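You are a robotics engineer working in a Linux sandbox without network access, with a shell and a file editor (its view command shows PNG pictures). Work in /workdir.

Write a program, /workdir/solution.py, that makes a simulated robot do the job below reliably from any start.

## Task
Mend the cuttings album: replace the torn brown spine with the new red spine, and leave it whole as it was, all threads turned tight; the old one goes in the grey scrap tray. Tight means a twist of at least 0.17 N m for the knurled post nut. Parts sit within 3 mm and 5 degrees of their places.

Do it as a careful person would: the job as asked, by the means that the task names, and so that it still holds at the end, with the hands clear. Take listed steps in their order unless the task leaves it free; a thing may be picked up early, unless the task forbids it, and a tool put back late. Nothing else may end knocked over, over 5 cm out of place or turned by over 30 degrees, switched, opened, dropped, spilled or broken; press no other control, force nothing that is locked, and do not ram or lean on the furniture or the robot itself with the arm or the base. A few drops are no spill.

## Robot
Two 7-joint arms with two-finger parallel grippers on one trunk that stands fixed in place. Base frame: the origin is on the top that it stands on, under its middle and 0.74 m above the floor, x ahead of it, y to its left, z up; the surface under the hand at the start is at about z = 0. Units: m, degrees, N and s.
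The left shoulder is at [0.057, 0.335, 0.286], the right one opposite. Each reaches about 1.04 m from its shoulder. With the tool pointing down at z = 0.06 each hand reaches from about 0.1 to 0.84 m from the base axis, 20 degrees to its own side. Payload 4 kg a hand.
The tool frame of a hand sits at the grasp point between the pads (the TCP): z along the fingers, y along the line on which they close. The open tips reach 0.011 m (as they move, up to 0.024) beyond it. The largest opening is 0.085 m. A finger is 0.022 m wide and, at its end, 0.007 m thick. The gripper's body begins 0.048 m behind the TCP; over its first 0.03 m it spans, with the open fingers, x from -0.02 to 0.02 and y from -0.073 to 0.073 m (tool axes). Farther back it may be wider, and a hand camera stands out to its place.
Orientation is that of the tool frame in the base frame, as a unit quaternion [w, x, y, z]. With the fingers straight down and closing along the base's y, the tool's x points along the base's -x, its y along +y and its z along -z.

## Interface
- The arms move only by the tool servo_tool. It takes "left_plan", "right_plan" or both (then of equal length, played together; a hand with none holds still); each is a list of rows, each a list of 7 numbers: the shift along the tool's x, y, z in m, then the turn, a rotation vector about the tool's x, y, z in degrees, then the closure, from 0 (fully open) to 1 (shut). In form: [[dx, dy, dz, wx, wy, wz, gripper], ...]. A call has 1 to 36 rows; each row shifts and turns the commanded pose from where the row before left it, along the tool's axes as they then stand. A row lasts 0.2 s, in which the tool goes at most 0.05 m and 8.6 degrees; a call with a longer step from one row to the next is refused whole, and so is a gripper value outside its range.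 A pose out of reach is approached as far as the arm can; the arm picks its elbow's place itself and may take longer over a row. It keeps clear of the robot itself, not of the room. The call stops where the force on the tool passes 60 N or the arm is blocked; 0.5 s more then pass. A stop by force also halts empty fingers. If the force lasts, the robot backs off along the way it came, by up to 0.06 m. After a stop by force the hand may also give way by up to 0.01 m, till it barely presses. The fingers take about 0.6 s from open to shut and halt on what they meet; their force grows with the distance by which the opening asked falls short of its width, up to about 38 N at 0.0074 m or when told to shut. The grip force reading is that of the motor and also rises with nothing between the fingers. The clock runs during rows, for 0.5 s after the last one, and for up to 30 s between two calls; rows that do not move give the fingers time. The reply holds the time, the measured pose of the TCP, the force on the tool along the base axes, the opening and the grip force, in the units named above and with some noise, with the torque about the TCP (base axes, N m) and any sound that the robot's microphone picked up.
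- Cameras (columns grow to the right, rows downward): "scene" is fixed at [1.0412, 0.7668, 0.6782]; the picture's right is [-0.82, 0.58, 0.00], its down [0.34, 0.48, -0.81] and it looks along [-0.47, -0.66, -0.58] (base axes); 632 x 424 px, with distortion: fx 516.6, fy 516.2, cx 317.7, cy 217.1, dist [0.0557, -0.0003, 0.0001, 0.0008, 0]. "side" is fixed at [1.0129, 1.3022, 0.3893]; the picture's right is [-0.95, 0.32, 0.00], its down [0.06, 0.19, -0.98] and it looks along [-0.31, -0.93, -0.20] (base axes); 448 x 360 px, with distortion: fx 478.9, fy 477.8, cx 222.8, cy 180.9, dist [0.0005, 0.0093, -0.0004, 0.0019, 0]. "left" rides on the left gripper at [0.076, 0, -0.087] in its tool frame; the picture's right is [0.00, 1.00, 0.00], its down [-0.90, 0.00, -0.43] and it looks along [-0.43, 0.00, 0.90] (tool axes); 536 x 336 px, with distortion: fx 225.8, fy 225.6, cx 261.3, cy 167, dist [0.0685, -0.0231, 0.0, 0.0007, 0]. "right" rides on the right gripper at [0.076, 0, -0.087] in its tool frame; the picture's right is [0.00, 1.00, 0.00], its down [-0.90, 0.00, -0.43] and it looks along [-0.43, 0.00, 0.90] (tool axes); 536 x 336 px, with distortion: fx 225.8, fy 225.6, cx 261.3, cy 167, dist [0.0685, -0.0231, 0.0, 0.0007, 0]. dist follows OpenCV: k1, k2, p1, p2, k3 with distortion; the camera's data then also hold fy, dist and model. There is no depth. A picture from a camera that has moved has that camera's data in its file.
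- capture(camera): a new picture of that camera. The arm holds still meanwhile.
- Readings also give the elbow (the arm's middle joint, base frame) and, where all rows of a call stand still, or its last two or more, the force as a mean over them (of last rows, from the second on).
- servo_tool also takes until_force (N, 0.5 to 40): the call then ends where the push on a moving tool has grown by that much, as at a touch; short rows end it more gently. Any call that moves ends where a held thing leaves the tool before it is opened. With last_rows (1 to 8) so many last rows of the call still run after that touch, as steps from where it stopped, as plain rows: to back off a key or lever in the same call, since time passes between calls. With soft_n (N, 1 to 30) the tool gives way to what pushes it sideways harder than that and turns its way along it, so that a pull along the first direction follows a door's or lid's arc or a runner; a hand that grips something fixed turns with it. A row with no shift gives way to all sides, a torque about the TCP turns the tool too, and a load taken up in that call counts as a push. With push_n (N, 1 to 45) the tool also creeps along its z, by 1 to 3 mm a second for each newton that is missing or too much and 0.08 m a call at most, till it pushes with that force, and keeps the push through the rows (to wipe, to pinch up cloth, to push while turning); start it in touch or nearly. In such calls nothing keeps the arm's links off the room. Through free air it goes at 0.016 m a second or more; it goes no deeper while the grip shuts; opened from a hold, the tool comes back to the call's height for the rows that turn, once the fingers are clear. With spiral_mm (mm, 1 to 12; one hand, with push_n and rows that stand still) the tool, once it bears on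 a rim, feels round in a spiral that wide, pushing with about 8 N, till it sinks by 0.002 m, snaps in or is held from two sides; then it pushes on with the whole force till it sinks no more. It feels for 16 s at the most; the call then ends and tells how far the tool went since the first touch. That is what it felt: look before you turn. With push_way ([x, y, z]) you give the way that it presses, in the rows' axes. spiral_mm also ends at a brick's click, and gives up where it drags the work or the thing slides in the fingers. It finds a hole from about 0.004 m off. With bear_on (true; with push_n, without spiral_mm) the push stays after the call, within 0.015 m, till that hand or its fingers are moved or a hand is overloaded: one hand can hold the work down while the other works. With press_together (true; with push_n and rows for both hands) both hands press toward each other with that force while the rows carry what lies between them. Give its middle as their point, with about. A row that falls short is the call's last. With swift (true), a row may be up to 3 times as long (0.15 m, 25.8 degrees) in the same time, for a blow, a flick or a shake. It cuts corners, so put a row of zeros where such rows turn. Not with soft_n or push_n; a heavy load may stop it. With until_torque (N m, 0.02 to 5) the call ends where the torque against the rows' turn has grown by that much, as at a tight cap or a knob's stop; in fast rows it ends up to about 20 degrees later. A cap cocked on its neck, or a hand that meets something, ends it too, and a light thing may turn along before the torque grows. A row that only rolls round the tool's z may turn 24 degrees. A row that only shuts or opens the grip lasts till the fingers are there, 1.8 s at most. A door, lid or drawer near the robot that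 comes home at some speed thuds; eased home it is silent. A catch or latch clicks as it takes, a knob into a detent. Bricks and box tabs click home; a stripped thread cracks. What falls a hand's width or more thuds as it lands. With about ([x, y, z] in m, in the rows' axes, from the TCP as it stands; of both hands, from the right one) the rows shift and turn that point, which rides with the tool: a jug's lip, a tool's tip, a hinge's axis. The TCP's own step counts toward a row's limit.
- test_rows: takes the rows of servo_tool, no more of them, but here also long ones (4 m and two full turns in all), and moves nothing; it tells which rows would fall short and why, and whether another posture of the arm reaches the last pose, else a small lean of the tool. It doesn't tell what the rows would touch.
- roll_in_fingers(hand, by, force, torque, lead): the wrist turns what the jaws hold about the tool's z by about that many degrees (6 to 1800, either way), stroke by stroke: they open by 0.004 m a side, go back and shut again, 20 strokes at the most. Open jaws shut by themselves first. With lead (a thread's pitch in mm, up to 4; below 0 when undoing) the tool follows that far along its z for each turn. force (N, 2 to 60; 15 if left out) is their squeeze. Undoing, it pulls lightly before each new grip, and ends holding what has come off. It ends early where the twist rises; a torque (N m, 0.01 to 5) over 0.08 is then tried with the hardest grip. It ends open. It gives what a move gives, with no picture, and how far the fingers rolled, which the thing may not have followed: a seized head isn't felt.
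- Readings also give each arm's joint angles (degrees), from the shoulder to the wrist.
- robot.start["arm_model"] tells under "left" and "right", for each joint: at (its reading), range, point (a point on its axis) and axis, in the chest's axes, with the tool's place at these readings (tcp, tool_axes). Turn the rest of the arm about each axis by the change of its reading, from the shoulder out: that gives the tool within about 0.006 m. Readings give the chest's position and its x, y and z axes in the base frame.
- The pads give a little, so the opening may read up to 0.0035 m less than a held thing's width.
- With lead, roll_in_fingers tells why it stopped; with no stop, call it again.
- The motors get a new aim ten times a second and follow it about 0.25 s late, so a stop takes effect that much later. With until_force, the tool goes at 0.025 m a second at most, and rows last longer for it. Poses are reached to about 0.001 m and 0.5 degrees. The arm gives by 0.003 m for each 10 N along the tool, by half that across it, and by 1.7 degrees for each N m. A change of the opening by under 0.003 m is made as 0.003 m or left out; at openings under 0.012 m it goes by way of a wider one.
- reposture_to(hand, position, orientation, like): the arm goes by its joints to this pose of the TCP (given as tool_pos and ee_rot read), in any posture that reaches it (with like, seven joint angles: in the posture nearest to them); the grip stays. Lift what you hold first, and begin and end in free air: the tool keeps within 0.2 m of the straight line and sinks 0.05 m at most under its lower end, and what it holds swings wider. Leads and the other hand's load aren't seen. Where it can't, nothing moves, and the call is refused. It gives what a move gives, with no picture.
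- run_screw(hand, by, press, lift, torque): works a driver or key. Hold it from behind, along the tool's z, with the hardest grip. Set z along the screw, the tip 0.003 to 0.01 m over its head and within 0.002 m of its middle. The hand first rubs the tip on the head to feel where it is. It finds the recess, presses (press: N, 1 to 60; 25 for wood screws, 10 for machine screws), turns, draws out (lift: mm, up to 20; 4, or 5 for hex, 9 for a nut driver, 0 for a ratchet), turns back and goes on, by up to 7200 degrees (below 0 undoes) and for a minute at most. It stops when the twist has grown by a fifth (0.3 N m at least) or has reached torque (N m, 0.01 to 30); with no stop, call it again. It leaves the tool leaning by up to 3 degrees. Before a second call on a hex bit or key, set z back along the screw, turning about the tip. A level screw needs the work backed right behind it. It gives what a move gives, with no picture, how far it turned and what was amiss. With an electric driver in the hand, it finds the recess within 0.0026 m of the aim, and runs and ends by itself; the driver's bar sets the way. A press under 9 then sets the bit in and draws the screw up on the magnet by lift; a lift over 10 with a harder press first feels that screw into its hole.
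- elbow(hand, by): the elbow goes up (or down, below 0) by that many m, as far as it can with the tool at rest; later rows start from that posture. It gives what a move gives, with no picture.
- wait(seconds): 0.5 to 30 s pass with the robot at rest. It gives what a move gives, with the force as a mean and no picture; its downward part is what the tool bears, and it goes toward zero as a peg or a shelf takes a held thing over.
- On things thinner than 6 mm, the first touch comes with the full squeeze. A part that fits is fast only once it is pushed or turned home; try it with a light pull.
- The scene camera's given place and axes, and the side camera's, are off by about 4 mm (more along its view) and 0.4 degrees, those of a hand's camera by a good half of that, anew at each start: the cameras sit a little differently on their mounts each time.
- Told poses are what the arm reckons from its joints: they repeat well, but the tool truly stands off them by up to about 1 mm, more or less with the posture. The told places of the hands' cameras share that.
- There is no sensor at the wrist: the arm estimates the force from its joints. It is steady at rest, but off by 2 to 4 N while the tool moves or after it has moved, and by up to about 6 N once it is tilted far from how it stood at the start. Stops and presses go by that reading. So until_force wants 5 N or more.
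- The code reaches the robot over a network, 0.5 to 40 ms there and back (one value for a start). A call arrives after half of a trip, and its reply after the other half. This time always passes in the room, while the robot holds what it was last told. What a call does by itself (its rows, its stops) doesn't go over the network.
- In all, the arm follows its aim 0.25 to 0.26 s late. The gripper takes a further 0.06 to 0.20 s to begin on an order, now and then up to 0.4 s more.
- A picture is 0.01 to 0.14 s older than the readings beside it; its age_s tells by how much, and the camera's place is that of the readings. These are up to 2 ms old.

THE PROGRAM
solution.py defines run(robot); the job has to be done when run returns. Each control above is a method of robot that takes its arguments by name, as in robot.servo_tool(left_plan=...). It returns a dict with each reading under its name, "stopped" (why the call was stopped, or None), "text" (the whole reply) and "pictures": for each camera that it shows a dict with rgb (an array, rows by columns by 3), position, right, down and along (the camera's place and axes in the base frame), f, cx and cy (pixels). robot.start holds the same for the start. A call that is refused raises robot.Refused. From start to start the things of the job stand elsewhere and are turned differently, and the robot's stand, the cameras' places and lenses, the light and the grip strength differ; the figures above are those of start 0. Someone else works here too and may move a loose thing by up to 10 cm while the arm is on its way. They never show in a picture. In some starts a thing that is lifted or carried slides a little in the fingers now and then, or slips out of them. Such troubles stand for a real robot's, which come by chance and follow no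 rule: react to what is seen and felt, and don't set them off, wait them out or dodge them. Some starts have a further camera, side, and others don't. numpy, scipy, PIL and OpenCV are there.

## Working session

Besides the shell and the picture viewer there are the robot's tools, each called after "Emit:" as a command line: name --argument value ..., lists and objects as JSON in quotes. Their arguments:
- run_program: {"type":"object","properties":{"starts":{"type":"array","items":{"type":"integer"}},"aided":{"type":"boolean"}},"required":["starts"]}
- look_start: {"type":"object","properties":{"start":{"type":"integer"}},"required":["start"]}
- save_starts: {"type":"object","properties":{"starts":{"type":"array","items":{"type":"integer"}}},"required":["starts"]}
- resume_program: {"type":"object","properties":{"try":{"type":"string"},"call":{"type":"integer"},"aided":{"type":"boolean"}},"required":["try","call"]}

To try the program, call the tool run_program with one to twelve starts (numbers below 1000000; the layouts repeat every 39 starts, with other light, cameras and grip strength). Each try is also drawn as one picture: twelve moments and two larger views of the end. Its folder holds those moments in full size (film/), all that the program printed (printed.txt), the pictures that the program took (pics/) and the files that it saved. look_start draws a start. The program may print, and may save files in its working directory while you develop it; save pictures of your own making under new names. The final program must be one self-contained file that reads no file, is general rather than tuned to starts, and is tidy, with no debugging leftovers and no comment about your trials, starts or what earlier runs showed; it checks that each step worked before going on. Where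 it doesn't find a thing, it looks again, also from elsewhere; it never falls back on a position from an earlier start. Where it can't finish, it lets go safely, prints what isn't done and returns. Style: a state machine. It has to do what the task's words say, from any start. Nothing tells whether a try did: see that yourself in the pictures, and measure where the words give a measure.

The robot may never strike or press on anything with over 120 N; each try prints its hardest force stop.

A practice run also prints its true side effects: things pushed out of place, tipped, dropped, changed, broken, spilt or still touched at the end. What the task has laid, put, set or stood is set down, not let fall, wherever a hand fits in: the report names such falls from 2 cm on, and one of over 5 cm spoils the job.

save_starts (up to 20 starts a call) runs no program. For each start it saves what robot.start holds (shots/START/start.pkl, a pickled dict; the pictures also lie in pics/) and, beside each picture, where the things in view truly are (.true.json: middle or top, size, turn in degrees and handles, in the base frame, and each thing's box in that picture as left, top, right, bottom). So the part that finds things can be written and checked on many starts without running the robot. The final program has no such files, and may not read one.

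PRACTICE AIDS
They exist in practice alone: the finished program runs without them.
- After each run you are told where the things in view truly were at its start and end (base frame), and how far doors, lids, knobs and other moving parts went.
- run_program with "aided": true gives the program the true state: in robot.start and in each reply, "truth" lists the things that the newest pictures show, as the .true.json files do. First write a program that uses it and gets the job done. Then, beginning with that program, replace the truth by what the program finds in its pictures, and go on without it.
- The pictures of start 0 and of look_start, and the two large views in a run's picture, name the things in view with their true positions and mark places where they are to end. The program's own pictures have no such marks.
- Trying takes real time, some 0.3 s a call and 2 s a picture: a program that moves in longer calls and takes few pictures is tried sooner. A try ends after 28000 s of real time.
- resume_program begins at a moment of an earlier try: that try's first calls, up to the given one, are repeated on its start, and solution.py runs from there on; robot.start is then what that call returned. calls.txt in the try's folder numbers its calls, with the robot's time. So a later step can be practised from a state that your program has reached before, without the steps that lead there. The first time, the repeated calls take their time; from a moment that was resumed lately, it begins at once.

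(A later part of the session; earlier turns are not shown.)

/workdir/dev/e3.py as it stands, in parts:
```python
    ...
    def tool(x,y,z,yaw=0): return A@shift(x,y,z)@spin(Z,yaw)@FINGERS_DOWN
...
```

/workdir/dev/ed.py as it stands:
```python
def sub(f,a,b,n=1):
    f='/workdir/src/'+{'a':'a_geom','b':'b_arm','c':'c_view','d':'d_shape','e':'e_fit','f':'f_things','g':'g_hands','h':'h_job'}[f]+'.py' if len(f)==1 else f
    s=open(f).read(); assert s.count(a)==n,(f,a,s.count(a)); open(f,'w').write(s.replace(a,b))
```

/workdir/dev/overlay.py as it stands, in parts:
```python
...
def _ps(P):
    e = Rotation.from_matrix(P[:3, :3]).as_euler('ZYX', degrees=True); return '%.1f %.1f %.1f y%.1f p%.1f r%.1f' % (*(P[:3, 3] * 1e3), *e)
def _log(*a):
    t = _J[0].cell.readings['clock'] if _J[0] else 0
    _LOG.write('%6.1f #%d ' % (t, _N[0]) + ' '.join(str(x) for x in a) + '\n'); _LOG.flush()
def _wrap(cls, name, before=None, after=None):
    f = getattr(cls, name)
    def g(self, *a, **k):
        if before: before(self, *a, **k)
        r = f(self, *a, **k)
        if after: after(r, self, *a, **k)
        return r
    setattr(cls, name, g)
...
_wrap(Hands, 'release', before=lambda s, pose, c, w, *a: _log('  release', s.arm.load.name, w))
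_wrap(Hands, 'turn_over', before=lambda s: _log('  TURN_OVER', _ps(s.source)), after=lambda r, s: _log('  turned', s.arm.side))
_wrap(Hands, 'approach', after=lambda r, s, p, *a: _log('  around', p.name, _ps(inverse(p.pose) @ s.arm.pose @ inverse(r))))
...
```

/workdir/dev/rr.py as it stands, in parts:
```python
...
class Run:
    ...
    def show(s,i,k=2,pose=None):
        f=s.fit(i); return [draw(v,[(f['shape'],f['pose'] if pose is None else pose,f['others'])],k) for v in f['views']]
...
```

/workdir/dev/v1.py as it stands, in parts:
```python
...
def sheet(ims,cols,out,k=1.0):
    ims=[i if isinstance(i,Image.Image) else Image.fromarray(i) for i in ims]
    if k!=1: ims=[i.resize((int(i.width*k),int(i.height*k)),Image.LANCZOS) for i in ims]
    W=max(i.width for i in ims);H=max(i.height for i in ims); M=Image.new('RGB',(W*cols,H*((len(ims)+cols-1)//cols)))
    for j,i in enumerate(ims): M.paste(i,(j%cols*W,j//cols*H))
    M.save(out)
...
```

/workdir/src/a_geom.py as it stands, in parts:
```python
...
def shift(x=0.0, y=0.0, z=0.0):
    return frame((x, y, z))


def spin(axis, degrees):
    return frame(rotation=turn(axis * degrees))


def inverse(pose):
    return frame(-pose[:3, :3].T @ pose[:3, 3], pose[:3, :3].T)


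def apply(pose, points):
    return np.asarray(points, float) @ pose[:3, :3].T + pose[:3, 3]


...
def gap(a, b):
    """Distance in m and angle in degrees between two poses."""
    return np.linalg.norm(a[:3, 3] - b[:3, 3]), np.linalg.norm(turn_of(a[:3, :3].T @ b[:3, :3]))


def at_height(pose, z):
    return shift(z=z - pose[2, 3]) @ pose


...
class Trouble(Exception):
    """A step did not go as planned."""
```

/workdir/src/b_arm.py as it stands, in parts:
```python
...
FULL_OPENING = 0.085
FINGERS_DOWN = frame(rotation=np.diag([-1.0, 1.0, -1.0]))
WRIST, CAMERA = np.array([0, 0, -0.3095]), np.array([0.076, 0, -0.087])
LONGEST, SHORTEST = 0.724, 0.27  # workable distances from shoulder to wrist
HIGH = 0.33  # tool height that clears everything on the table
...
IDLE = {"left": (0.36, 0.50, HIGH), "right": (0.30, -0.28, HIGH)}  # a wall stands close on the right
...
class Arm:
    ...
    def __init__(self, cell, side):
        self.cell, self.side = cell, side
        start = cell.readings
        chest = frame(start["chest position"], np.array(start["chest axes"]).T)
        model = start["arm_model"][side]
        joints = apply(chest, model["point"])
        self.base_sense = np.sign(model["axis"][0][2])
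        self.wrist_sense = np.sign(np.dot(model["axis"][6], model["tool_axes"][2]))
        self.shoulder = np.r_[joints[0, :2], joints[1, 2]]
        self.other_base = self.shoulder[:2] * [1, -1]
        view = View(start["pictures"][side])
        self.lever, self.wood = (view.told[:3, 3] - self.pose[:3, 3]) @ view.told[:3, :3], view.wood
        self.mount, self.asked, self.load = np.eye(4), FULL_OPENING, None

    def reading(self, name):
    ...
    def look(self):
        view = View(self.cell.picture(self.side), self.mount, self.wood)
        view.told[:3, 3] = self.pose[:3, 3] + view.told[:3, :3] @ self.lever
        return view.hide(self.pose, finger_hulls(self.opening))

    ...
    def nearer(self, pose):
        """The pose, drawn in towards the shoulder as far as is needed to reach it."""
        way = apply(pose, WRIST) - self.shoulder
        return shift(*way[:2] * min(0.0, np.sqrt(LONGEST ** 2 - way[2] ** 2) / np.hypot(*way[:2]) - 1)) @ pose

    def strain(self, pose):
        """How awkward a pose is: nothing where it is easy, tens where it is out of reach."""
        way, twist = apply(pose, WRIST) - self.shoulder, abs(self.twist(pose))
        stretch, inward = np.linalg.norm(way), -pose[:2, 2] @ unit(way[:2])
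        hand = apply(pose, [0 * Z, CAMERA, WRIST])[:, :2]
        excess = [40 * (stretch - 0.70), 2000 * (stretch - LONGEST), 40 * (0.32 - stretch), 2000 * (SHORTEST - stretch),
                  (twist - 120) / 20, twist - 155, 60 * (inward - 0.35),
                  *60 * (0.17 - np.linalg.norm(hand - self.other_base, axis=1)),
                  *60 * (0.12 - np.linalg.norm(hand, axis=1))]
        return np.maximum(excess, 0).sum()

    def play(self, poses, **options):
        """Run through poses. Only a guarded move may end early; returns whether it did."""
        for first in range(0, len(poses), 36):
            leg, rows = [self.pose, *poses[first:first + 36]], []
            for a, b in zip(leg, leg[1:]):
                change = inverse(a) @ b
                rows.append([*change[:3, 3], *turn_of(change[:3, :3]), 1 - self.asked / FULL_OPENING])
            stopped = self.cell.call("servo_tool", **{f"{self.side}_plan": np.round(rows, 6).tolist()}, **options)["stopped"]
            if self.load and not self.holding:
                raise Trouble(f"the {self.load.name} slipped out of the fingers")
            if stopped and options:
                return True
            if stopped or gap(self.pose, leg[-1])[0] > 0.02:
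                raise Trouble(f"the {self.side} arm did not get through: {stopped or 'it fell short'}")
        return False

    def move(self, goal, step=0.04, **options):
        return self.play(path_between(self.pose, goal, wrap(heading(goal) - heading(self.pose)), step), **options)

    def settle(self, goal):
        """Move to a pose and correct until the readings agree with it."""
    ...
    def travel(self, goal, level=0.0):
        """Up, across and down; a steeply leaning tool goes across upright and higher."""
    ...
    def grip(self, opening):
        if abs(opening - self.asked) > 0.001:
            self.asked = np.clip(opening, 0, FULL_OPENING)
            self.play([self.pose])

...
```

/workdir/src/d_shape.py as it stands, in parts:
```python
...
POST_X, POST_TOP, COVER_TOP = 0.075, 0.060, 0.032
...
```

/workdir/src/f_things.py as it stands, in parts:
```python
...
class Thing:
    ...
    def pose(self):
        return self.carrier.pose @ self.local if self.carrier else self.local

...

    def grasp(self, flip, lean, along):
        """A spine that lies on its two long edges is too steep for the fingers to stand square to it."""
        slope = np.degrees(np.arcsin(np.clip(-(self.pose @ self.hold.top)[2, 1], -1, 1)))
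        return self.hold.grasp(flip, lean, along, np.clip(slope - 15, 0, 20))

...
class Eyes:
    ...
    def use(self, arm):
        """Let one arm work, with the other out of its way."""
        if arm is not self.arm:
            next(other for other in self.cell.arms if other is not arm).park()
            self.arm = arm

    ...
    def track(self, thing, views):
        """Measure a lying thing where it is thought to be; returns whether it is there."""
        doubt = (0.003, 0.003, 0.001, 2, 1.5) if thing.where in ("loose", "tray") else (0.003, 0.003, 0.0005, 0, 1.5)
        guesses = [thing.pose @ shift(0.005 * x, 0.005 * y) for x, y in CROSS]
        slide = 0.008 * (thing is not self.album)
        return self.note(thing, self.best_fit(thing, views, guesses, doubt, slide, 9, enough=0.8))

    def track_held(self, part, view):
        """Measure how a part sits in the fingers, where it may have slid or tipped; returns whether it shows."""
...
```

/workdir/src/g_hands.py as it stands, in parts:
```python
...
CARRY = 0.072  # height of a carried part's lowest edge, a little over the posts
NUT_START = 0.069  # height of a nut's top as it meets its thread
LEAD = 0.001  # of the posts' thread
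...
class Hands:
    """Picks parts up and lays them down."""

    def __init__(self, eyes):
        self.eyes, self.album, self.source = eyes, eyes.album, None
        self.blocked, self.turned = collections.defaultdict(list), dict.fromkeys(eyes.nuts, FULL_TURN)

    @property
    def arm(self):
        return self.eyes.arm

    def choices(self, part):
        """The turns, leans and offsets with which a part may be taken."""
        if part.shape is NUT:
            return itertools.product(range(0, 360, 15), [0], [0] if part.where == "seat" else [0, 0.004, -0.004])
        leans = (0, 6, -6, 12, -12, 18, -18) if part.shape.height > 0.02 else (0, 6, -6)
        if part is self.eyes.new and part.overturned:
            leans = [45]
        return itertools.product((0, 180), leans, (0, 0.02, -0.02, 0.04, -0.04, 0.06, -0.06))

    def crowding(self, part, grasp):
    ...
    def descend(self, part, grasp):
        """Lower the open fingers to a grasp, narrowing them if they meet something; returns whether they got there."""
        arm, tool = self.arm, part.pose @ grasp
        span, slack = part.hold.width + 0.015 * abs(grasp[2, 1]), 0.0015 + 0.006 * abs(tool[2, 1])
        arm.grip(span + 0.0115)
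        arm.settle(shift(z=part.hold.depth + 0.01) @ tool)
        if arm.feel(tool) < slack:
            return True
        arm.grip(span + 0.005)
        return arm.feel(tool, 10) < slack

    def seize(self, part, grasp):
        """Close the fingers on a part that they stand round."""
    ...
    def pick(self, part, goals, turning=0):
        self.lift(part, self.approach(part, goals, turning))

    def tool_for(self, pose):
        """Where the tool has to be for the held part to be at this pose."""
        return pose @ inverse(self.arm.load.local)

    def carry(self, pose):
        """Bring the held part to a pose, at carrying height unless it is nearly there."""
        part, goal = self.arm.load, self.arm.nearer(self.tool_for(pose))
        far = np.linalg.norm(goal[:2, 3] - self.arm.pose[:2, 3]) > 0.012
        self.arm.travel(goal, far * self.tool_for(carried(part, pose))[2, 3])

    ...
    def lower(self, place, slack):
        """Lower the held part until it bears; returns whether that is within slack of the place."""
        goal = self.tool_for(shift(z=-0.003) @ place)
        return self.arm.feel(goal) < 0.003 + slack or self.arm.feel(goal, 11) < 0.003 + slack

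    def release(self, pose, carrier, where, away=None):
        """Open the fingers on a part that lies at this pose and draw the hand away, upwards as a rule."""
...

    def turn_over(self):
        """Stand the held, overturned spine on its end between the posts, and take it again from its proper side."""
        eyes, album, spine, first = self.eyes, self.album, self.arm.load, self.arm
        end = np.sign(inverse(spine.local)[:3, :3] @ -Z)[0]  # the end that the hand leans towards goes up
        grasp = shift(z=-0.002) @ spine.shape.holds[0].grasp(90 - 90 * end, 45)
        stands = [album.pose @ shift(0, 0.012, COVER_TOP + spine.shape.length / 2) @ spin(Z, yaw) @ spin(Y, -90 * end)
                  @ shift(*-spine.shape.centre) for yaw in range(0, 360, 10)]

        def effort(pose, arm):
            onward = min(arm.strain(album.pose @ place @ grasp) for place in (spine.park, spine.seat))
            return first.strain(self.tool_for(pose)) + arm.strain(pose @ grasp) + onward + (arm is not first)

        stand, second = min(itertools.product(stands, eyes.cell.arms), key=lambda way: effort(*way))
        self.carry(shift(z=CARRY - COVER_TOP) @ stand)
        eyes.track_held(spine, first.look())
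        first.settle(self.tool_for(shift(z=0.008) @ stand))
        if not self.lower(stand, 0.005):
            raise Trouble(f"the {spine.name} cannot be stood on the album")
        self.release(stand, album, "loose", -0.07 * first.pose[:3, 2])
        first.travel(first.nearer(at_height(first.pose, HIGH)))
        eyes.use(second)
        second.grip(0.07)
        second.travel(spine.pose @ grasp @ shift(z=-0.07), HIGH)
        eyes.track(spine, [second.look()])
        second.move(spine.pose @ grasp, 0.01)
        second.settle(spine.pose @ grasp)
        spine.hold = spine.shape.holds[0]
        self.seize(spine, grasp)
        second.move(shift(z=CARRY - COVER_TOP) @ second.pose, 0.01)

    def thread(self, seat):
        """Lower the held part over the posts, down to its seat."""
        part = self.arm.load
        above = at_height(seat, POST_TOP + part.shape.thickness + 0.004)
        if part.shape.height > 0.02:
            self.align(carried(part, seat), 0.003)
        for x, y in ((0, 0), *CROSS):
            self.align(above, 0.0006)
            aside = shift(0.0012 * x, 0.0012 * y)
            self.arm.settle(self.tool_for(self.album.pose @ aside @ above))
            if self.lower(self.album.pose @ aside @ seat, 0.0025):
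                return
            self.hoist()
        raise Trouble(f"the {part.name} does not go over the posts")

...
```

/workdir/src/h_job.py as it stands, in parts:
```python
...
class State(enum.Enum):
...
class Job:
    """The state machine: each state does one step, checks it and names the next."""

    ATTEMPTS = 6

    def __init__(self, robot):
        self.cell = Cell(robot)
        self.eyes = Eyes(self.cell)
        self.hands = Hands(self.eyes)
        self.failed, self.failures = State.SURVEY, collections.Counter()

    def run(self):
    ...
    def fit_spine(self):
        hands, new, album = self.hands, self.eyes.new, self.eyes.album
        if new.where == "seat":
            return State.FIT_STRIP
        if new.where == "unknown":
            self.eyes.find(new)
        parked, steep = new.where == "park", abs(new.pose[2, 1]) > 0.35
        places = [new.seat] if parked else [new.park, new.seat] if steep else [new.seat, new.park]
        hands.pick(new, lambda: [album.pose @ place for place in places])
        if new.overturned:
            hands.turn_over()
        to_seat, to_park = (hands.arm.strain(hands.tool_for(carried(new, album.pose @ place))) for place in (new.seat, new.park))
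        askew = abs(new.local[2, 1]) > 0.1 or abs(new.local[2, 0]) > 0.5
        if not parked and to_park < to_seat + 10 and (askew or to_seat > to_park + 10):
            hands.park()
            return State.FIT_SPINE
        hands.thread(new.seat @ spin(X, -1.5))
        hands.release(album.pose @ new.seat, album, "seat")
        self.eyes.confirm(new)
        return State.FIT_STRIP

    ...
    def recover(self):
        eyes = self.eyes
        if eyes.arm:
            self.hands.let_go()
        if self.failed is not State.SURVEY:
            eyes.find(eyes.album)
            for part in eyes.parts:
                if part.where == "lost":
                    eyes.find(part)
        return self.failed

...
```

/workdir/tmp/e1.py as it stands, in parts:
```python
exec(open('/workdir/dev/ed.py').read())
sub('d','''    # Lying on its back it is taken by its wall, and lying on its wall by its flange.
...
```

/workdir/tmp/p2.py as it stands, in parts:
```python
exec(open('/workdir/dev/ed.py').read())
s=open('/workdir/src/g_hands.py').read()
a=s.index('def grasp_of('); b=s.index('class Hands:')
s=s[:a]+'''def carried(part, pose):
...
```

View /workdir/tmp/s.png

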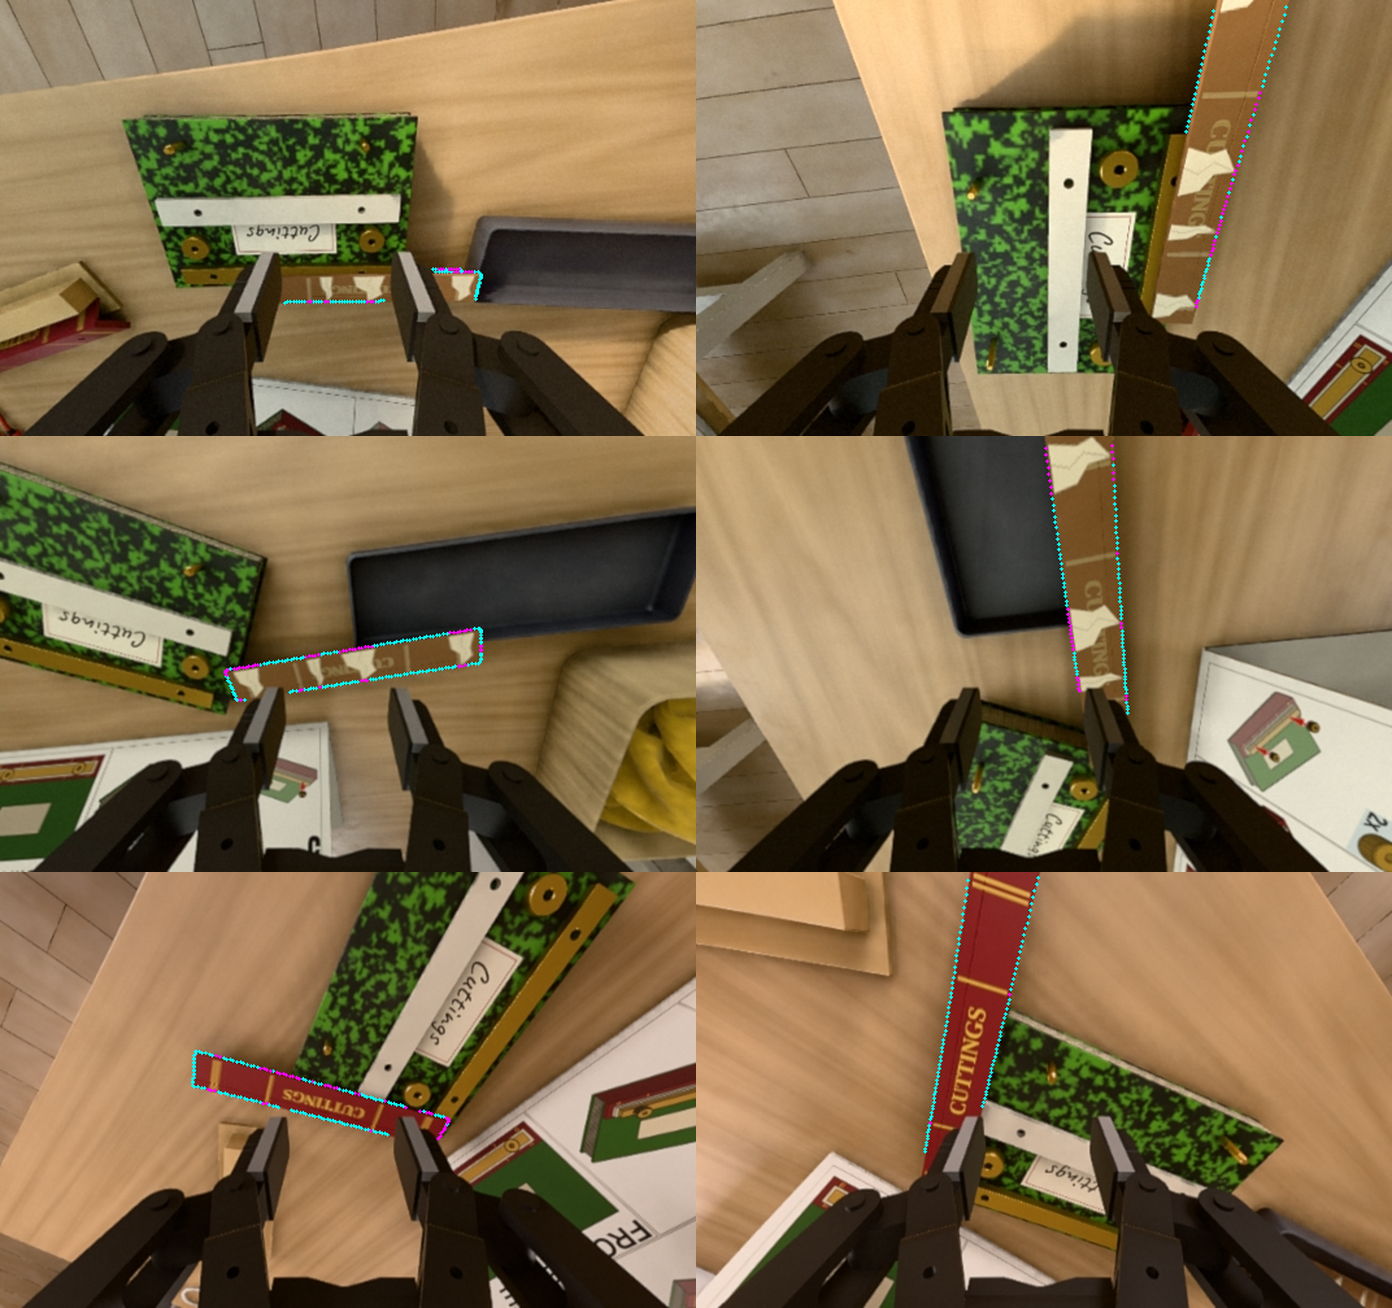

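```bash
cd /workdir/runs && d=$(ls -d 018_start66*); awk '$1>668 && $1<709' $d/log.txt | cut -c1-130 | head -70; for s in 59 74 75; do d=$(ls -d 018_start$s*); grep -a -B8 " turned" $d/log.txt | cut -c1-130; done
```

```text
 668.7 #265    fit214 tray loose 0.99 d 5.0 -0.2 0.2 y1.4 p0.0 r0.0
 668.7 #265   identify scrap tray True loose 558.0 -221.0 0.0 y-79.6 p0.0 r0.0 cpu22
 668.7 #265   plan brown spine right (180, 18, 0)
 673.0 #268    fit217 album loose 1.00 d 0.3 -0.0 -0.1 y0.0 p0.0 r0.0
 673.0 #268    fit218 brown loose 0.88 d 0.2 -0.6 0.4 y0.0 p0.2 r1.6
 680.3 #274    servo r  stopped in row 9 (right hand): the force on the tool changed by as muc z69.6 w60.8 F [0.5, -0.2, 0.5] J3,7
 682.6 #276   around brown spine 0.2 -2.0 1.5 y0.0 p0.1 r0.3
 688.9 #280    fit221 brown hand 0.89 d 0.2 -0.3 -1.7 y-0.6 p-0.1 r-3.0
 688.9 #280    fit222 brown hand 0.89 d 0.3 -0.2 3.2 y-0.6 p-0.1 r-3.1
 688.9 #280    fit223 brown hand 0.19 d 1.3 -0.4 -4.4 y0.1 p-4.5 r4.4
 688.9 #280    fit224 brown hand 0.89 d 0.3 -0.3 -1.7 y-0.6 p-3.0 r-2.9
 688.9 #280    fit225 brown hand 0.89 d 0.1 -0.3 -1.8 y-0.6 p2.9 r-3.0
 688.9 #280    fit226 brown hand 0.89 d 0.4 -0.4 -1.6 y-0.5 p-7.0 r-2.8
 688.9 #280    fit227 brown hand 0.18 d -3.8 0.2 -0.4 y-0.1 p2.0 r4.1
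 688.9 #280    fit228 brown hand 0.19 d 10.0 0.1 1.7 y0.1 p-2.2 r-2.2
 688.9 #280    fit229 brown hand 0.40 d 1.2 0.2 -0.6 y-0.3 p-1.8 r3.9
 688.9 #280   held brown spine True -2.3 -5.6 -15.3 y179.4 p17.7 r-23.3 w48.0
 705.3 #289    fit232 brown hand 0.91 d -0.2 0.0 -0.1 y0.0 p-0.3 r0.3
 705.3 #289   held brown spine True -2.0 -5.5 -15.3 y179.6 p17.5 r-22.9 w48.0
 705.3 #289    fit233 tray loose 0.67 d -0.0 -1.9 0.0 y-0.1 p0.0 r0.0
 705.3 #289    fit234 tray loose 0.81 d 8.0 -1.9 0.0 y-0.1 p0.0 r0.0
 706.2 #291    fit237 brown hand 0.91 d -0.0 0.0 0.0 y-0.0 p-0.0 r0.1
 706.2 #291   held brown spine True -2.0 -5.6 -15.3 y179.5 p17.5 r-22.9 w48.0
 706.2 #291    fit238 tray loose 0.67 d 0.0 0.0 -0.0 y0.0 p0.0 r0.0
 706.2 #291    fit239 tray loose 0.70 d 7.0 0.0 -0.0 y0.0 p0.0 r0.0
 706.2 #291    fit240 tray loose 0.67 d 0.0 0.0 -0.0 y0.0 p0.0 r0.0
 706.2 #291    fit241 tray loose 0.66 d -5.0 -1.8 0.0 y0.1 p0.0 r0.0
 706.2 #291    fit242 tray loose 0.00 d 0.0 1.1 -0.0 y-0.4 p0.0 r0.0
 708.2 #294    fit245 brown hand 0.92 d -0.0 -0.0 0.0 y0.0 p0.1 r0.0
 708.2 #294   held brown spine True -2.0 -5.5 -15.3 y179.5 p17.5 r-22.8 w48.0
 708.2 #294    fit246 tray loose 0.67 d -0.0 0.1 -0.0 y0.0 p0.0 r0.0
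 708.2 #294    fit247 tray loose 0.68 d 7.1 0.1 -0.0 y0.0 p0.0 r0.0
 708.2 #294    fit248 tray loose 0.67 d 0.0 0.1 -0.0 y0.0 p0.0 r0.0
 708.2 #294    fit249 tray loose 0.67 d 2.0 -3.9 0.0 y0.5 p0.0 r0.0
 708.2 #294    fit250 tray loose 0.00 d 0.0 1.2 -0.0 y-0.4 p0.0 r0.0
 708.2 #294 PRINT Trouble while putting the brown spine in the tray: the tray does not stay where it was seen.
 708.2 #294 RECOVER
1030.3 #530    fit504 red hand 0.99 d 6.8 0.2 2.1 y-0.1 p7.7 r-0.9
1030.3 #530   held red spine True 10.6 22.3 -44.6 y-179.8 p37.3 r179.2 w3.6
1030.3 #530   TURN_OVER 501.8 187.7 3.0 y46.8 p0.6 r-174.3
1040.1 #536    fit507 red hand 0.98 d -0.8 0.2 0.2 y0.2 p0.5 r0.8
1040.1 #536   held red spine True 11.3 22.5 -44.3 y180.0 p36.8 r179.9 w3.6
1045.8 #541   lowered True 0.8 0.3 0.9 y-0.0 p0.2 r-0.3
1045.8 #541   release red spine loose
1067.1 #556    fit510 red loose 0.84 d 0.1 -0.9 -2.0 y-0.0 p0.5 r-0.3
1076.2 #563   turned left
1184.9 #635    fit585 red hand 0.72 d -0.7 -0.3 -0.1 y0.2 p6.9 r0.2
1184.9 #635    fit586 red hand 0.04 d -3.9 0.1 -0.4 y-0.1 p-2.8 r1.2
1184.9 #635    fit587 red hand 0.17 d -8.4 0.1 0.4 y-0.1 p-2.3 r1.8
1184.9 #635   held red spine True 2.1 -4.2 -28.6 y0.1 p-45.3 r89.7 w8.0
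1190.5 #640    servo r  stopped in row 6 (right hand): the force on the tool changed by as muc z172.4 w8.0 F [0.8, -0.4, 1.2] J3,7
1190.5 #640   lowered True 1.6 0.3 -0.1 y-0.0 p0.2 r0.2
1190.5 #640   release red spine loose
1216.5 #659    fit590 red loose 0.81 d -0.1 -0.5 -1.2 y-0.1 p-0.2 r0.2
1225.3 #666   turned right
 861.0 #377    fit390 red hand 0.90 d -3.6 0.0 1.4 y-0.2 p-6.9 r-1.0
 861.0 #377    fit391 red hand 0.89 d -2.9 0.1 2.4 y-0.1 p6.8 r-1.1
 861.0 #377    fit392 red hand 0.60 d -13.0 0.3 -0.5 y-0.3 p-3.5 r-0.5
 861.0 #377    fit393 red hand 0.38 d 6.9 0.1 1.2 y0.1 p2.1 r0.1
 861.0 #377   held red spine True 11.7 -22.2 -43.2 y0.2 p-45.2 r179.3 w3.6
 866.5 #382   lowered True -2.1 -0.3 -0.5 y0.1 p0.3 r-0.0
 866.5 #382   release red spine loose
 885.7 #397    fit396 red loose 0.98 d -0.5 -0.5 -3.5 y0.2 p0.0 r0.9
 894.1 #404   turned left
```

```bash
cd /workdir && cat > tmp/a3.py <<'E'
exec(open('/workdir/dev/rr.py').read())
r=Run('018_start66')
ims=r.show(233,2)+r.show(234,2)+r.show(239,2)+r.show(214,1)
sheet(ims,2,'tmp/s.png',0.7)
E
python3 tmp/a3.py; for d in runs/01[5678]*; do grep -a "tray loose" $d/log.txt | grep -a fit | awk '{printf "%s:%s ", $6,$8}' | cut -c1-150; echo; done | head -50
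```

```text
0.98:2.7 

0.94:0.4 

1.00:0.3 

1.00:0.5 

0.81:0.4 

0.97:-1.0 

0.97:-4.6 

1.00:-0.1 

0.97:0.2 

1.00:-0.3 

1.00:-0.1 

1.00:-1.1 

0.99:-0.4 

1.00:-0.2 

0.99:6.2 

0.93:0.1 

0.98:-2.8 

0.76:-6.9 0.67:0.0 0.76:-2.0 0.71:-6.6 0.76:-6.8 

1.00:-0.4 

0.99:8.2 

0.76:-0.4 0.76:-5.4 0.76:4.6 0.76:-0.4 0.76:-3.9 

0.96:-0.1 

0.99:1.4 

0.94:-6.5 

1.00:0.2 
```

View /workdir/tmp/s.png

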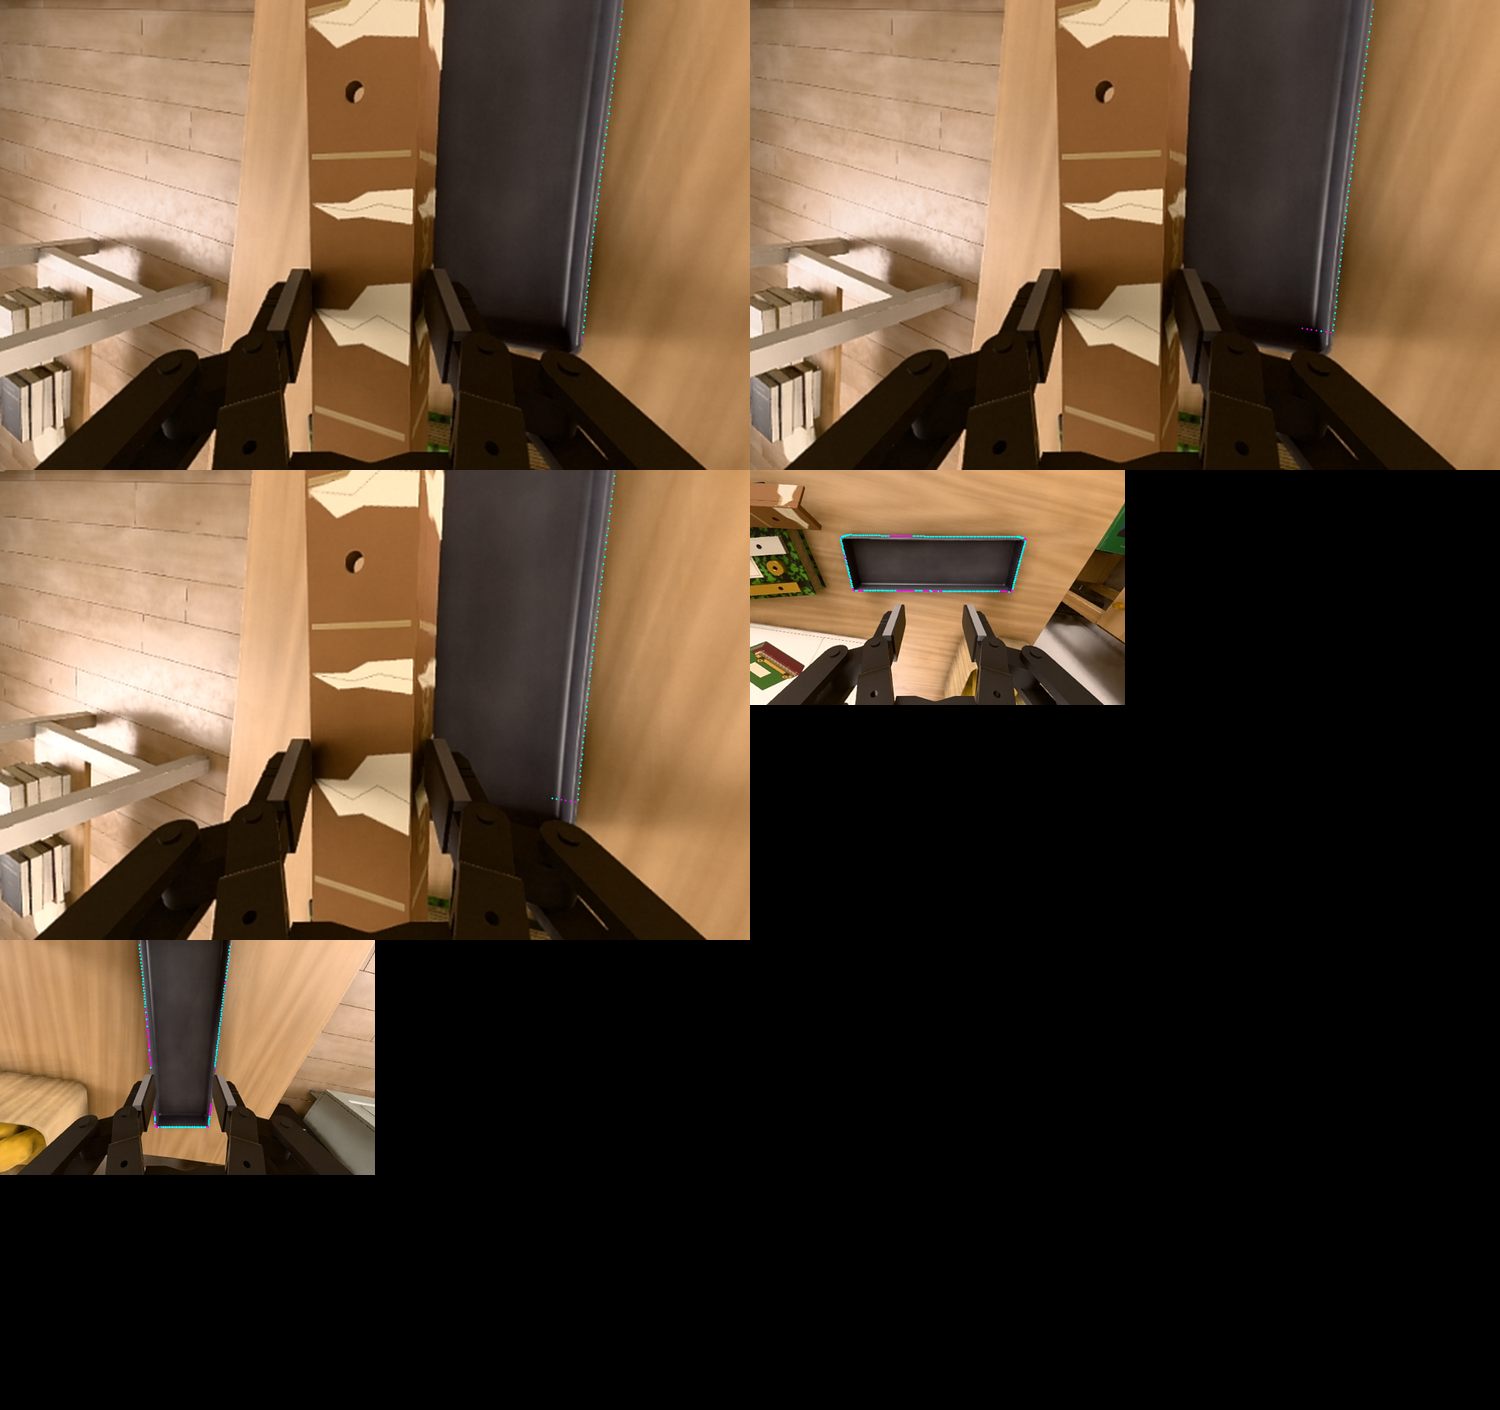

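```bash
cd /workdir && cat > tmp/e2.py <<'E'
exec(open('/workdir/dev/ed.py').read())
sub('f','slide = 0.008 * (thing is not self.album)','slide = 0.008 * (thing.seat is not None)')
sub('b','''WRIST, CAMERA = np.array([0, 0, -0.3095]), np.array([0.076, 0, -0.087])
''','''WRIST = np.array([0, 0, -0.3095])
HAND = np.array([(0, 0, 0), (0.076, 0, -0.087), WRIST])  # the TCP, the camera and the wrist
''')
sub('b','''        self.other_base = self.shoulder[:2] * [1, -1]
''','''        self.other_base = self.shoulder[:2] * [1, -1]
        self.other_hand = next(place[:2] for name, place in IDLE.items() if name != side)
''')
sub('b','''        self.mount, self.asked, self.load = np.eye(4), FULL_OPENING, None
''','''        self.mount, self.asked, self.load, self.dead_ends = np.eye(4), FULL_OPENING, None, []
''')
sub('b','''        hand = apply(pose, [0 * Z, CAMERA, WRIST])[:, :2]
        excess = [40 * (stretch - 0.70), 2000 * (stretch - LONGEST), 40 * (0.32 - stretch), 2000 * (SHORTEST - stretch),
                  (twist - 120) / 20, twist - 155, 60 * (inward - 0.35),
                  *60 * (0.17 - np.linalg.norm(hand - self.other_base, axis=1)),
                  *60 * (0.12 - np.linalg.norm(hand, axis=1))]
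''','''        hand = apply(pose, HAND)
        excess = [40 * (stretch - 0.70), 2000 * (stretch - LONGEST), 40 * (0.32 - stretch), 2000 * (SHORTEST - stretch),
                  (twist - 120) / 20, twist - 155, 60 * (inward - 0.35),
                  200 * (0.19 - np.linalg.norm(hand[2, :2] - self.other_hand)),
                  *60 * (0.17 - np.linalg.norm(hand[:, :2] - self.other_base, axis=1)),
                  *60 * (0.12 - np.linalg.norm(hand[:, :2], axis=1)),
                  *(8 - 70 * np.abs(hand - dead_end).max() for dead_end in self.dead_ends)]
''')
sub('b','''            if stopped or gap(self.pose, leg[-1])[0] > 0.02:
''','''            if stopped or gap(self.pose, leg[-1])[0] > 0.02:
                self.dead_ends.append(apply(leg[-1], HAND))
''')
sub('f','''    def grasp(self, flip, lean, along):
''','''    @property
    def standing(self):
        return self.where == "loose" and abs(self.pose[2, 0]) > 0.9

    def grasp(self, flip, lean, along):
''')
sub('g','''        span, slack = part.hold.width + 0.015 * abs(grasp[2, 1]), 0.0015 + 0.006 * abs(tool[2, 1])
''','''        span = part.hold.width + 0.015 * abs(grasp[2, 1])
        slack = part.hold.depth * 0.6 if part.overturned else 0.0015 + 0.006 * abs(tool[2, 1])
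''')
s=open('/workdir/src/g_hands.py').read()
a=s.index('    def turn_over(self):'); b=s.index('    def thread(self')
s=s[:a]+'''    def second_grip(self, spine, pose):
        """The strain, arm and grasp with which a spine that stands at this pose is best taken by its flange."""
        grasp = shift(z=-0.002) @ spine.shape.holds[0].grasp(90 - 90 * np.sign(pose[2, 0]), 45)
        ways = [(arm.strain(pose @ grasp) + arm.strain(pose @ grasp @ BACK_OFF) + (arm is not self.arm)
                 + min(arm.strain(self.album.pose @ place @ grasp) for place in (spine.park, spine.seat)), arm, grasp)
                for arm in self.eyes.cell.arms]
        return min(ways, key=lambda way: way[0])

    def stand_up(self):
        """Stand the held, overturned spine on its end between the posts."""
        album, spine, arm = self.album, self.arm.load, self.arm
        end = np.sign(inverse(spine.local)[:3, :3] @ -Z)[0]  # the end that the hand leans towards goes up
        stands = [album.pose @ shift(0, 0.012, COVER_TOP + spine.shape.length / 2) @ spin(Z, yaw) @ spin(Y, -90 * end)
                  @ shift(*-spine.shape.centre) for yaw in range(0, 360, 10)]
        stand = min(stands, key=lambda pose: self.second_grip(spine, pose)[0]
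                    + arm.strain(self.tool_for(pose)) + arm.strain(self.tool_for(pose) @ BACK_OFF))
        self.carry(shift(z=CARRY - COVER_TOP) @ stand)
        self.eyes.track_held(spine, arm.look())
        arm.settle(self.tool_for(shift(z=0.008) @ stand))
        if not self.lower(stand, 0.005):
            raise Trouble(f"the {spine.name} cannot be stood on the album")
        self.release(stand, album, "loose", arm.pose[:3, :3] @ BACK_OFF[:3, 3])

    def take_standing(self, spine):
        """Take a spine that stands on its end, from the side that belongs on top."""
        self.arm.travel(self.arm.nearer(at_height(self.arm.pose, HIGH)))
        _, arm, grasp = self.second_grip(spine, spine.pose)
        self.eyes.use(arm)
        arm.grip(0.07)
        arm.travel(arm.nearer(spine.pose @ grasp @ BACK_OFF), HIGH)
        self.eyes.track(spine, [arm.look()])
        arm.move(spine.pose @ grasp, 0.01)
        arm.settle(spine.pose @ grasp)
        spine.hold = spine.shape.holds[0]
        self.seize(spine, grasp)
        arm.move(shift(z=CARRY - COVER_TOP) @ arm.pose, 0.01)

'''+s[b:]
open('/workdir/src/g_hands.py','w').write(s)
sub('g','''NUT_START = 0.069''','''BACK_OFF = shift(z=-0.07)  # from a grasp to where the fingers are clear of a standing spine
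NUT_START = 0.069''')
sub('h','''        hands.pick(new, lambda: [album.pose @ place for place in places])
        if new.overturned:
            hands.turn_over()
''','''        if new.standing:
            hands.take_standing(new)
        else:
            hands.pick(new, lambda: [album.pose @ place for place in places])
        if new.overturned:
            hands.stand_up()
            return State.FIT_SPINE
''')
sub('h','''        if self.failed is not State.SURVEY:
''','''        if self.failed is not State.SURVEY and not eyes.new.standing:
''')
sub('h','ATTEMPTS = 6','ATTEMPTS = 8')
sub('/workdir/dev/overlay.py','''_wrap(Hands, 'turn_over', before=lambda s: _log('  TURN_OVER', _ps(s.source)), after=lambda r, s: _log('  turned', s.arm.side))''','''_wrap(Hands, 'stand_up', before=lambda s: _log('  TURN_OVER', _ps(s.source)))
_wrap(Hands, 'take_standing', after=lambda r, s, p: _log('  turned', s.arm.side))''')
E
python3 tmp/e2.py; grep -n CAMERA src/*.py dev/*.py; cat dev/mock.py
```

```text
exec(open('/workdir/dev/lib.py').read())
import types
class Mock:
    class Refused(Exception): pass
    def __init__(s,n):
        s.n=n; s.t=truth(n); s.start=start(n); s.r=dict(s.start); s.clock=0; s.bad=collections.defaultdict(float); s.turns=0; s.notes=[]
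        s.P={}; s.J={}
        for k in('left','right'):
            w,x,y,z=s.r[k+'_ee_rot']; s.P[k]=frame(s.r[k+'_tool_pos'],Rotation.from_quat([x,y,z,w]).as_matrix()); s.J[k]=s.r[k+'_joint angles'][6]*(1 if k=='left' else -1)
    def arm(s,k): return [a for a in s.job.cell.arms if a.side==k][0]
    def out(s,**kw):
        for k in('left','right'):
            x,y,z,w=Rotation.from_matrix(s.P[k][:3,:3]).as_quat(); s.r[k+'_ee_rot']=[w,x,y,z]; s.r[k+'_tool_pos']=s.P[k][:3,3].tolist()
            if s.J[k] is not None: s.r[k+"_joint angles"]=[s.arm(k).base_sense*s.arm(k).azimuth(s.P[k])]+[0]*5+[s.J[k]*(1 if k=='left' else -1)]; s.r[k+'_elbow']=[0.057,.335*(1 if k=='left' else -1),.7]
        return {**s.r,'stopped':None,'clock':s.clock,**kw}
    def note(s,k,v):
        if v>s.bad[k]: s.bad[k]=v; s.bad_at[k]=s.state
    bad_at={}
    def check(s,k):
        a=s.arm(k); P=s.P[k]; tw=a.twist(P); s.J[k]=tw if s.J[k] is None else s.J[k]+wrap(tw-s.J[k])
        st=np.linalg.norm(apply(P,WRIST)-a.shoulder)
        if os.environ.get('V') and st>.73: sys.stdout.write(f'{s.state} {k} {P[:3,3]} {st:.3f} tw {tw:.0f}\n')
        way=apply(P,WRIST)-a.shoulder; fp=np.arccos(min(1,st/.76))-np.arcsin(way[2]/st); f=np.r_[unit(way[:2])*np.cos(fp),-np.sin(fp)]; j6=np.degrees(np.arccos(f@P[:3,2])); s.note('j6',j6); s.note('j6min',180-j6); s.note('long',st); s.note('short',1-st); s.note('twist',abs(s.J[k])*(P[2,3]<.29 or s.state!='SURVEY'))
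        pts=[[x,y,z] for x in(-.02,.02) for y in(-.073,.073) for z in(-.048,-.09)]+[[.1,y,z] for y in(-.03,.03) for z in(-.065,-.11)]+[[0,y,.02] for y in(-.05,.05)]+[[x,y,z] for x,y in((.05,0),(-.05,0),(0,.05),(0,-.05)) for z in(-.2,-.31)]
        pts=apply(P,pts)
        if a.load: sh=a.load.shape; pts=np.r_[pts,apply(P@a.load.local,[[x*sh.length/2,y*sh.width/2,z] for x in(-1,0,1) for y in(-1,1) for z in(0,-sh.height)])]
        s.note('wall',-pts[:,1].min()+s.t.get('small linen hamper',{'centre':[0,-.6]})['centre'][1]+0.15)
        s.note('base',0.3-np.linalg.norm(pts[:,:2]-a.other_base,axis=1).min())
        for name in('album leaflet','small linen hamper'):
            if name not in s.t: continue
            t=s.t[name]; F=true_flat(t); L,W,H=t['size']
            if (F[:2,1]@(s.A[:2,3]-F[:2,3]))<0: F=F@spin(Z,180)
            q=apply(inverse(F),pts); d=np.c_[abs(q[:,0])-L/2,abs(q[:,1])-W/2,q[:,2]-max(H,.133)]
            if 'leaf' in name: d=np.c_[d,((q[:,1]-W/2)*H+q[:,2]*W)/np.hypot(H,W)]
            s.note(name[-6:],0.3-d.max(1).min())
    def servo_tool(s,left_plan=None,right_plan=None,**o):
        k='left' if left_plan else 'right'; rows=left_plan or right_plan; assert len(rows)<=36
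        for r in rows:
            assert np.linalg.norm(r[:3])<=.05 and np.linalg.norm(r[3:6])<=8.6 and 0<=r[6]<=1,r
            s.P[k]=s.P[k]@frame(r[:3],turn(r[3:6])); s.check(k); s.clock+=.2
        a=s.arm(k); s.r[k+'_grip_width']=max((1-r[6])*.085,a.load.hold.width if a.load else 0); s.clock+=.5
        return s.out()
    def reposture_to(s,hand,position,orientation,like):
        s.P[hand]=frame(position,Rotation.from_quat(np.roll(orientation,-1)).as_matrix()); s.J[hand]=None; s.check(hand); s.notes.append('REPOSTURE'); return s.out()
    def elbow(s,**k): s.clock+=2; return s.out()
    def roll_in_fingers(s,hand,by,**k):
        s.turns+=1; s.clock+=50; s.r[hand+'_grip_width']=.025; s.r[hand+'_contact_force']=[0,0,0]
        return s.out(**{'fingers rolled':by,'stopped':None if s.turns%3 else 'it has come off' if by<0 else 'rose to the torque'})
class V:
    mount=np.eye(4)
def mock(n):
    R=Mock(n); t=R.t; R.A=true_album(t); T={'album':R.A,'red spine':true_red(t['new red spine']),'scrap tray':true_flat(t['grey scrap tray'])}
    if os.environ.get('FLIP'):
        g=np.random.default_rng(n+1000*int(os.environ['FLIP'])); P=T['red spine']
        for _ in range(200):
            u=g.random(); xy=P[:2,3]*u+R.A[:2,3]*(1-u)+g.normal(0,.06,2); Q=shift(*xy,0)@spin(Z,heading(P)*u+(heading(P)+wrap(heading(R.A)-heading(P)))*(1-u)+g.normal(0,15))@SPINE_RESTS[2+(g.random()<.25)]
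            q=apply(inverse(R.A)@Q,np.outer(np.linspace(-.12,.12,9),X))
            if not ((abs(q[:,0])<.145)&(q[:,1]>-.045)).any() and q[:,1].max()<.15: break
        T['red spine']=Q
    Arm.look=lambda s:V(); Eyes.overview=lambda s:[]; Eyes.sightings=lambda s,th,v,*a:[at_height(shift(*T[th.name][:3,3])@spin(Z,heading(T[th.name]))@shift(y=th.shape.middle),0)]
    Eyes.fit=lambda s,th,v,g,*a,**k:(g,1.0)
    def ident(s,th,v,p): return s.note(th,T[th.name] if th.name in T else th.pose)
    Eyes.identify=ident
    G=globals(); G['patches']=lambda *a:[R.A@shift(0,.086)]; G['fit_edges']=lambda v,s,g,*a:g; G['support']=lambda v,s,p,*a:1.0 if gap(p,R.A)[1]<5 else 0
    def lower(s,place,slack): s.arm.feel(s.tool_for(place)); return True
    Hands.lower=lower
    job=R.job=Job(R)
    def lift(s,part,grasp):
        c=s.choice=CH[0]; d=np.degrees(np.arcsin(abs(grasp[1,2]))); R.notes.append(part.name.split()[0 if 'spine' in part.name else 1][:3]+':'+c[1].side[0]+('%+d'%c[3] if c[3] else '')+('@%d'%round((grasp@shift(z=.022))[0,3]*100) if abs((grasp@shift(z=.022))[0,3])>.01 else '')+('d%.0f'%d if d>1 else '')); return LIFT(s,part,grasp)
    Hands.lift=lift
    for st in State:
        if st is not State.DONE:
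            def wrapd(f=getattr(job,st.name.lower()),st=st): R.state=st.name; return f()
            setattr(job,st.name.lower(),wrapd)
    G['print']=lambda *a:R.notes.append(a[0]) if 'mended' not in a[0] else None
    job.run(); del G['print']
    b=R.bad; print(n,'J6 %.0f..%.0f'%(180-b['j6min'],b['j6']),'t%.0f long %.3f short %.3f tw %.0f base %.2f leaf %.2f ham %.2f wall %.2f'%(R.clock,b['long'],1-b['short'],b['twist'],.3-b['base'],.3-b['eaflet'],.3-b['hamper'],.3-b['wall']),' '.join(R.notes),{k:v for k,v in R.bad_at.items() if (k=='long' and b[k]>.7245) or (k=='twist' and b[k]>160) or (k in('eaflet','hamper','base') and b[k]>.275) or (k=='short' and b[k]>.735)} or '')
LIFT=Hands.lift; CH=[None]; PLAN=Hands.plan
def plan(s,part,*a): r=PLAN(s,part,*a); CH[0]=(part,r[0],*r[1]); return r
Hands.plan=plan
for n in (map(int,sys.argv[1:]) if len(sys.argv)>1 else range(39)): mock(n)
```

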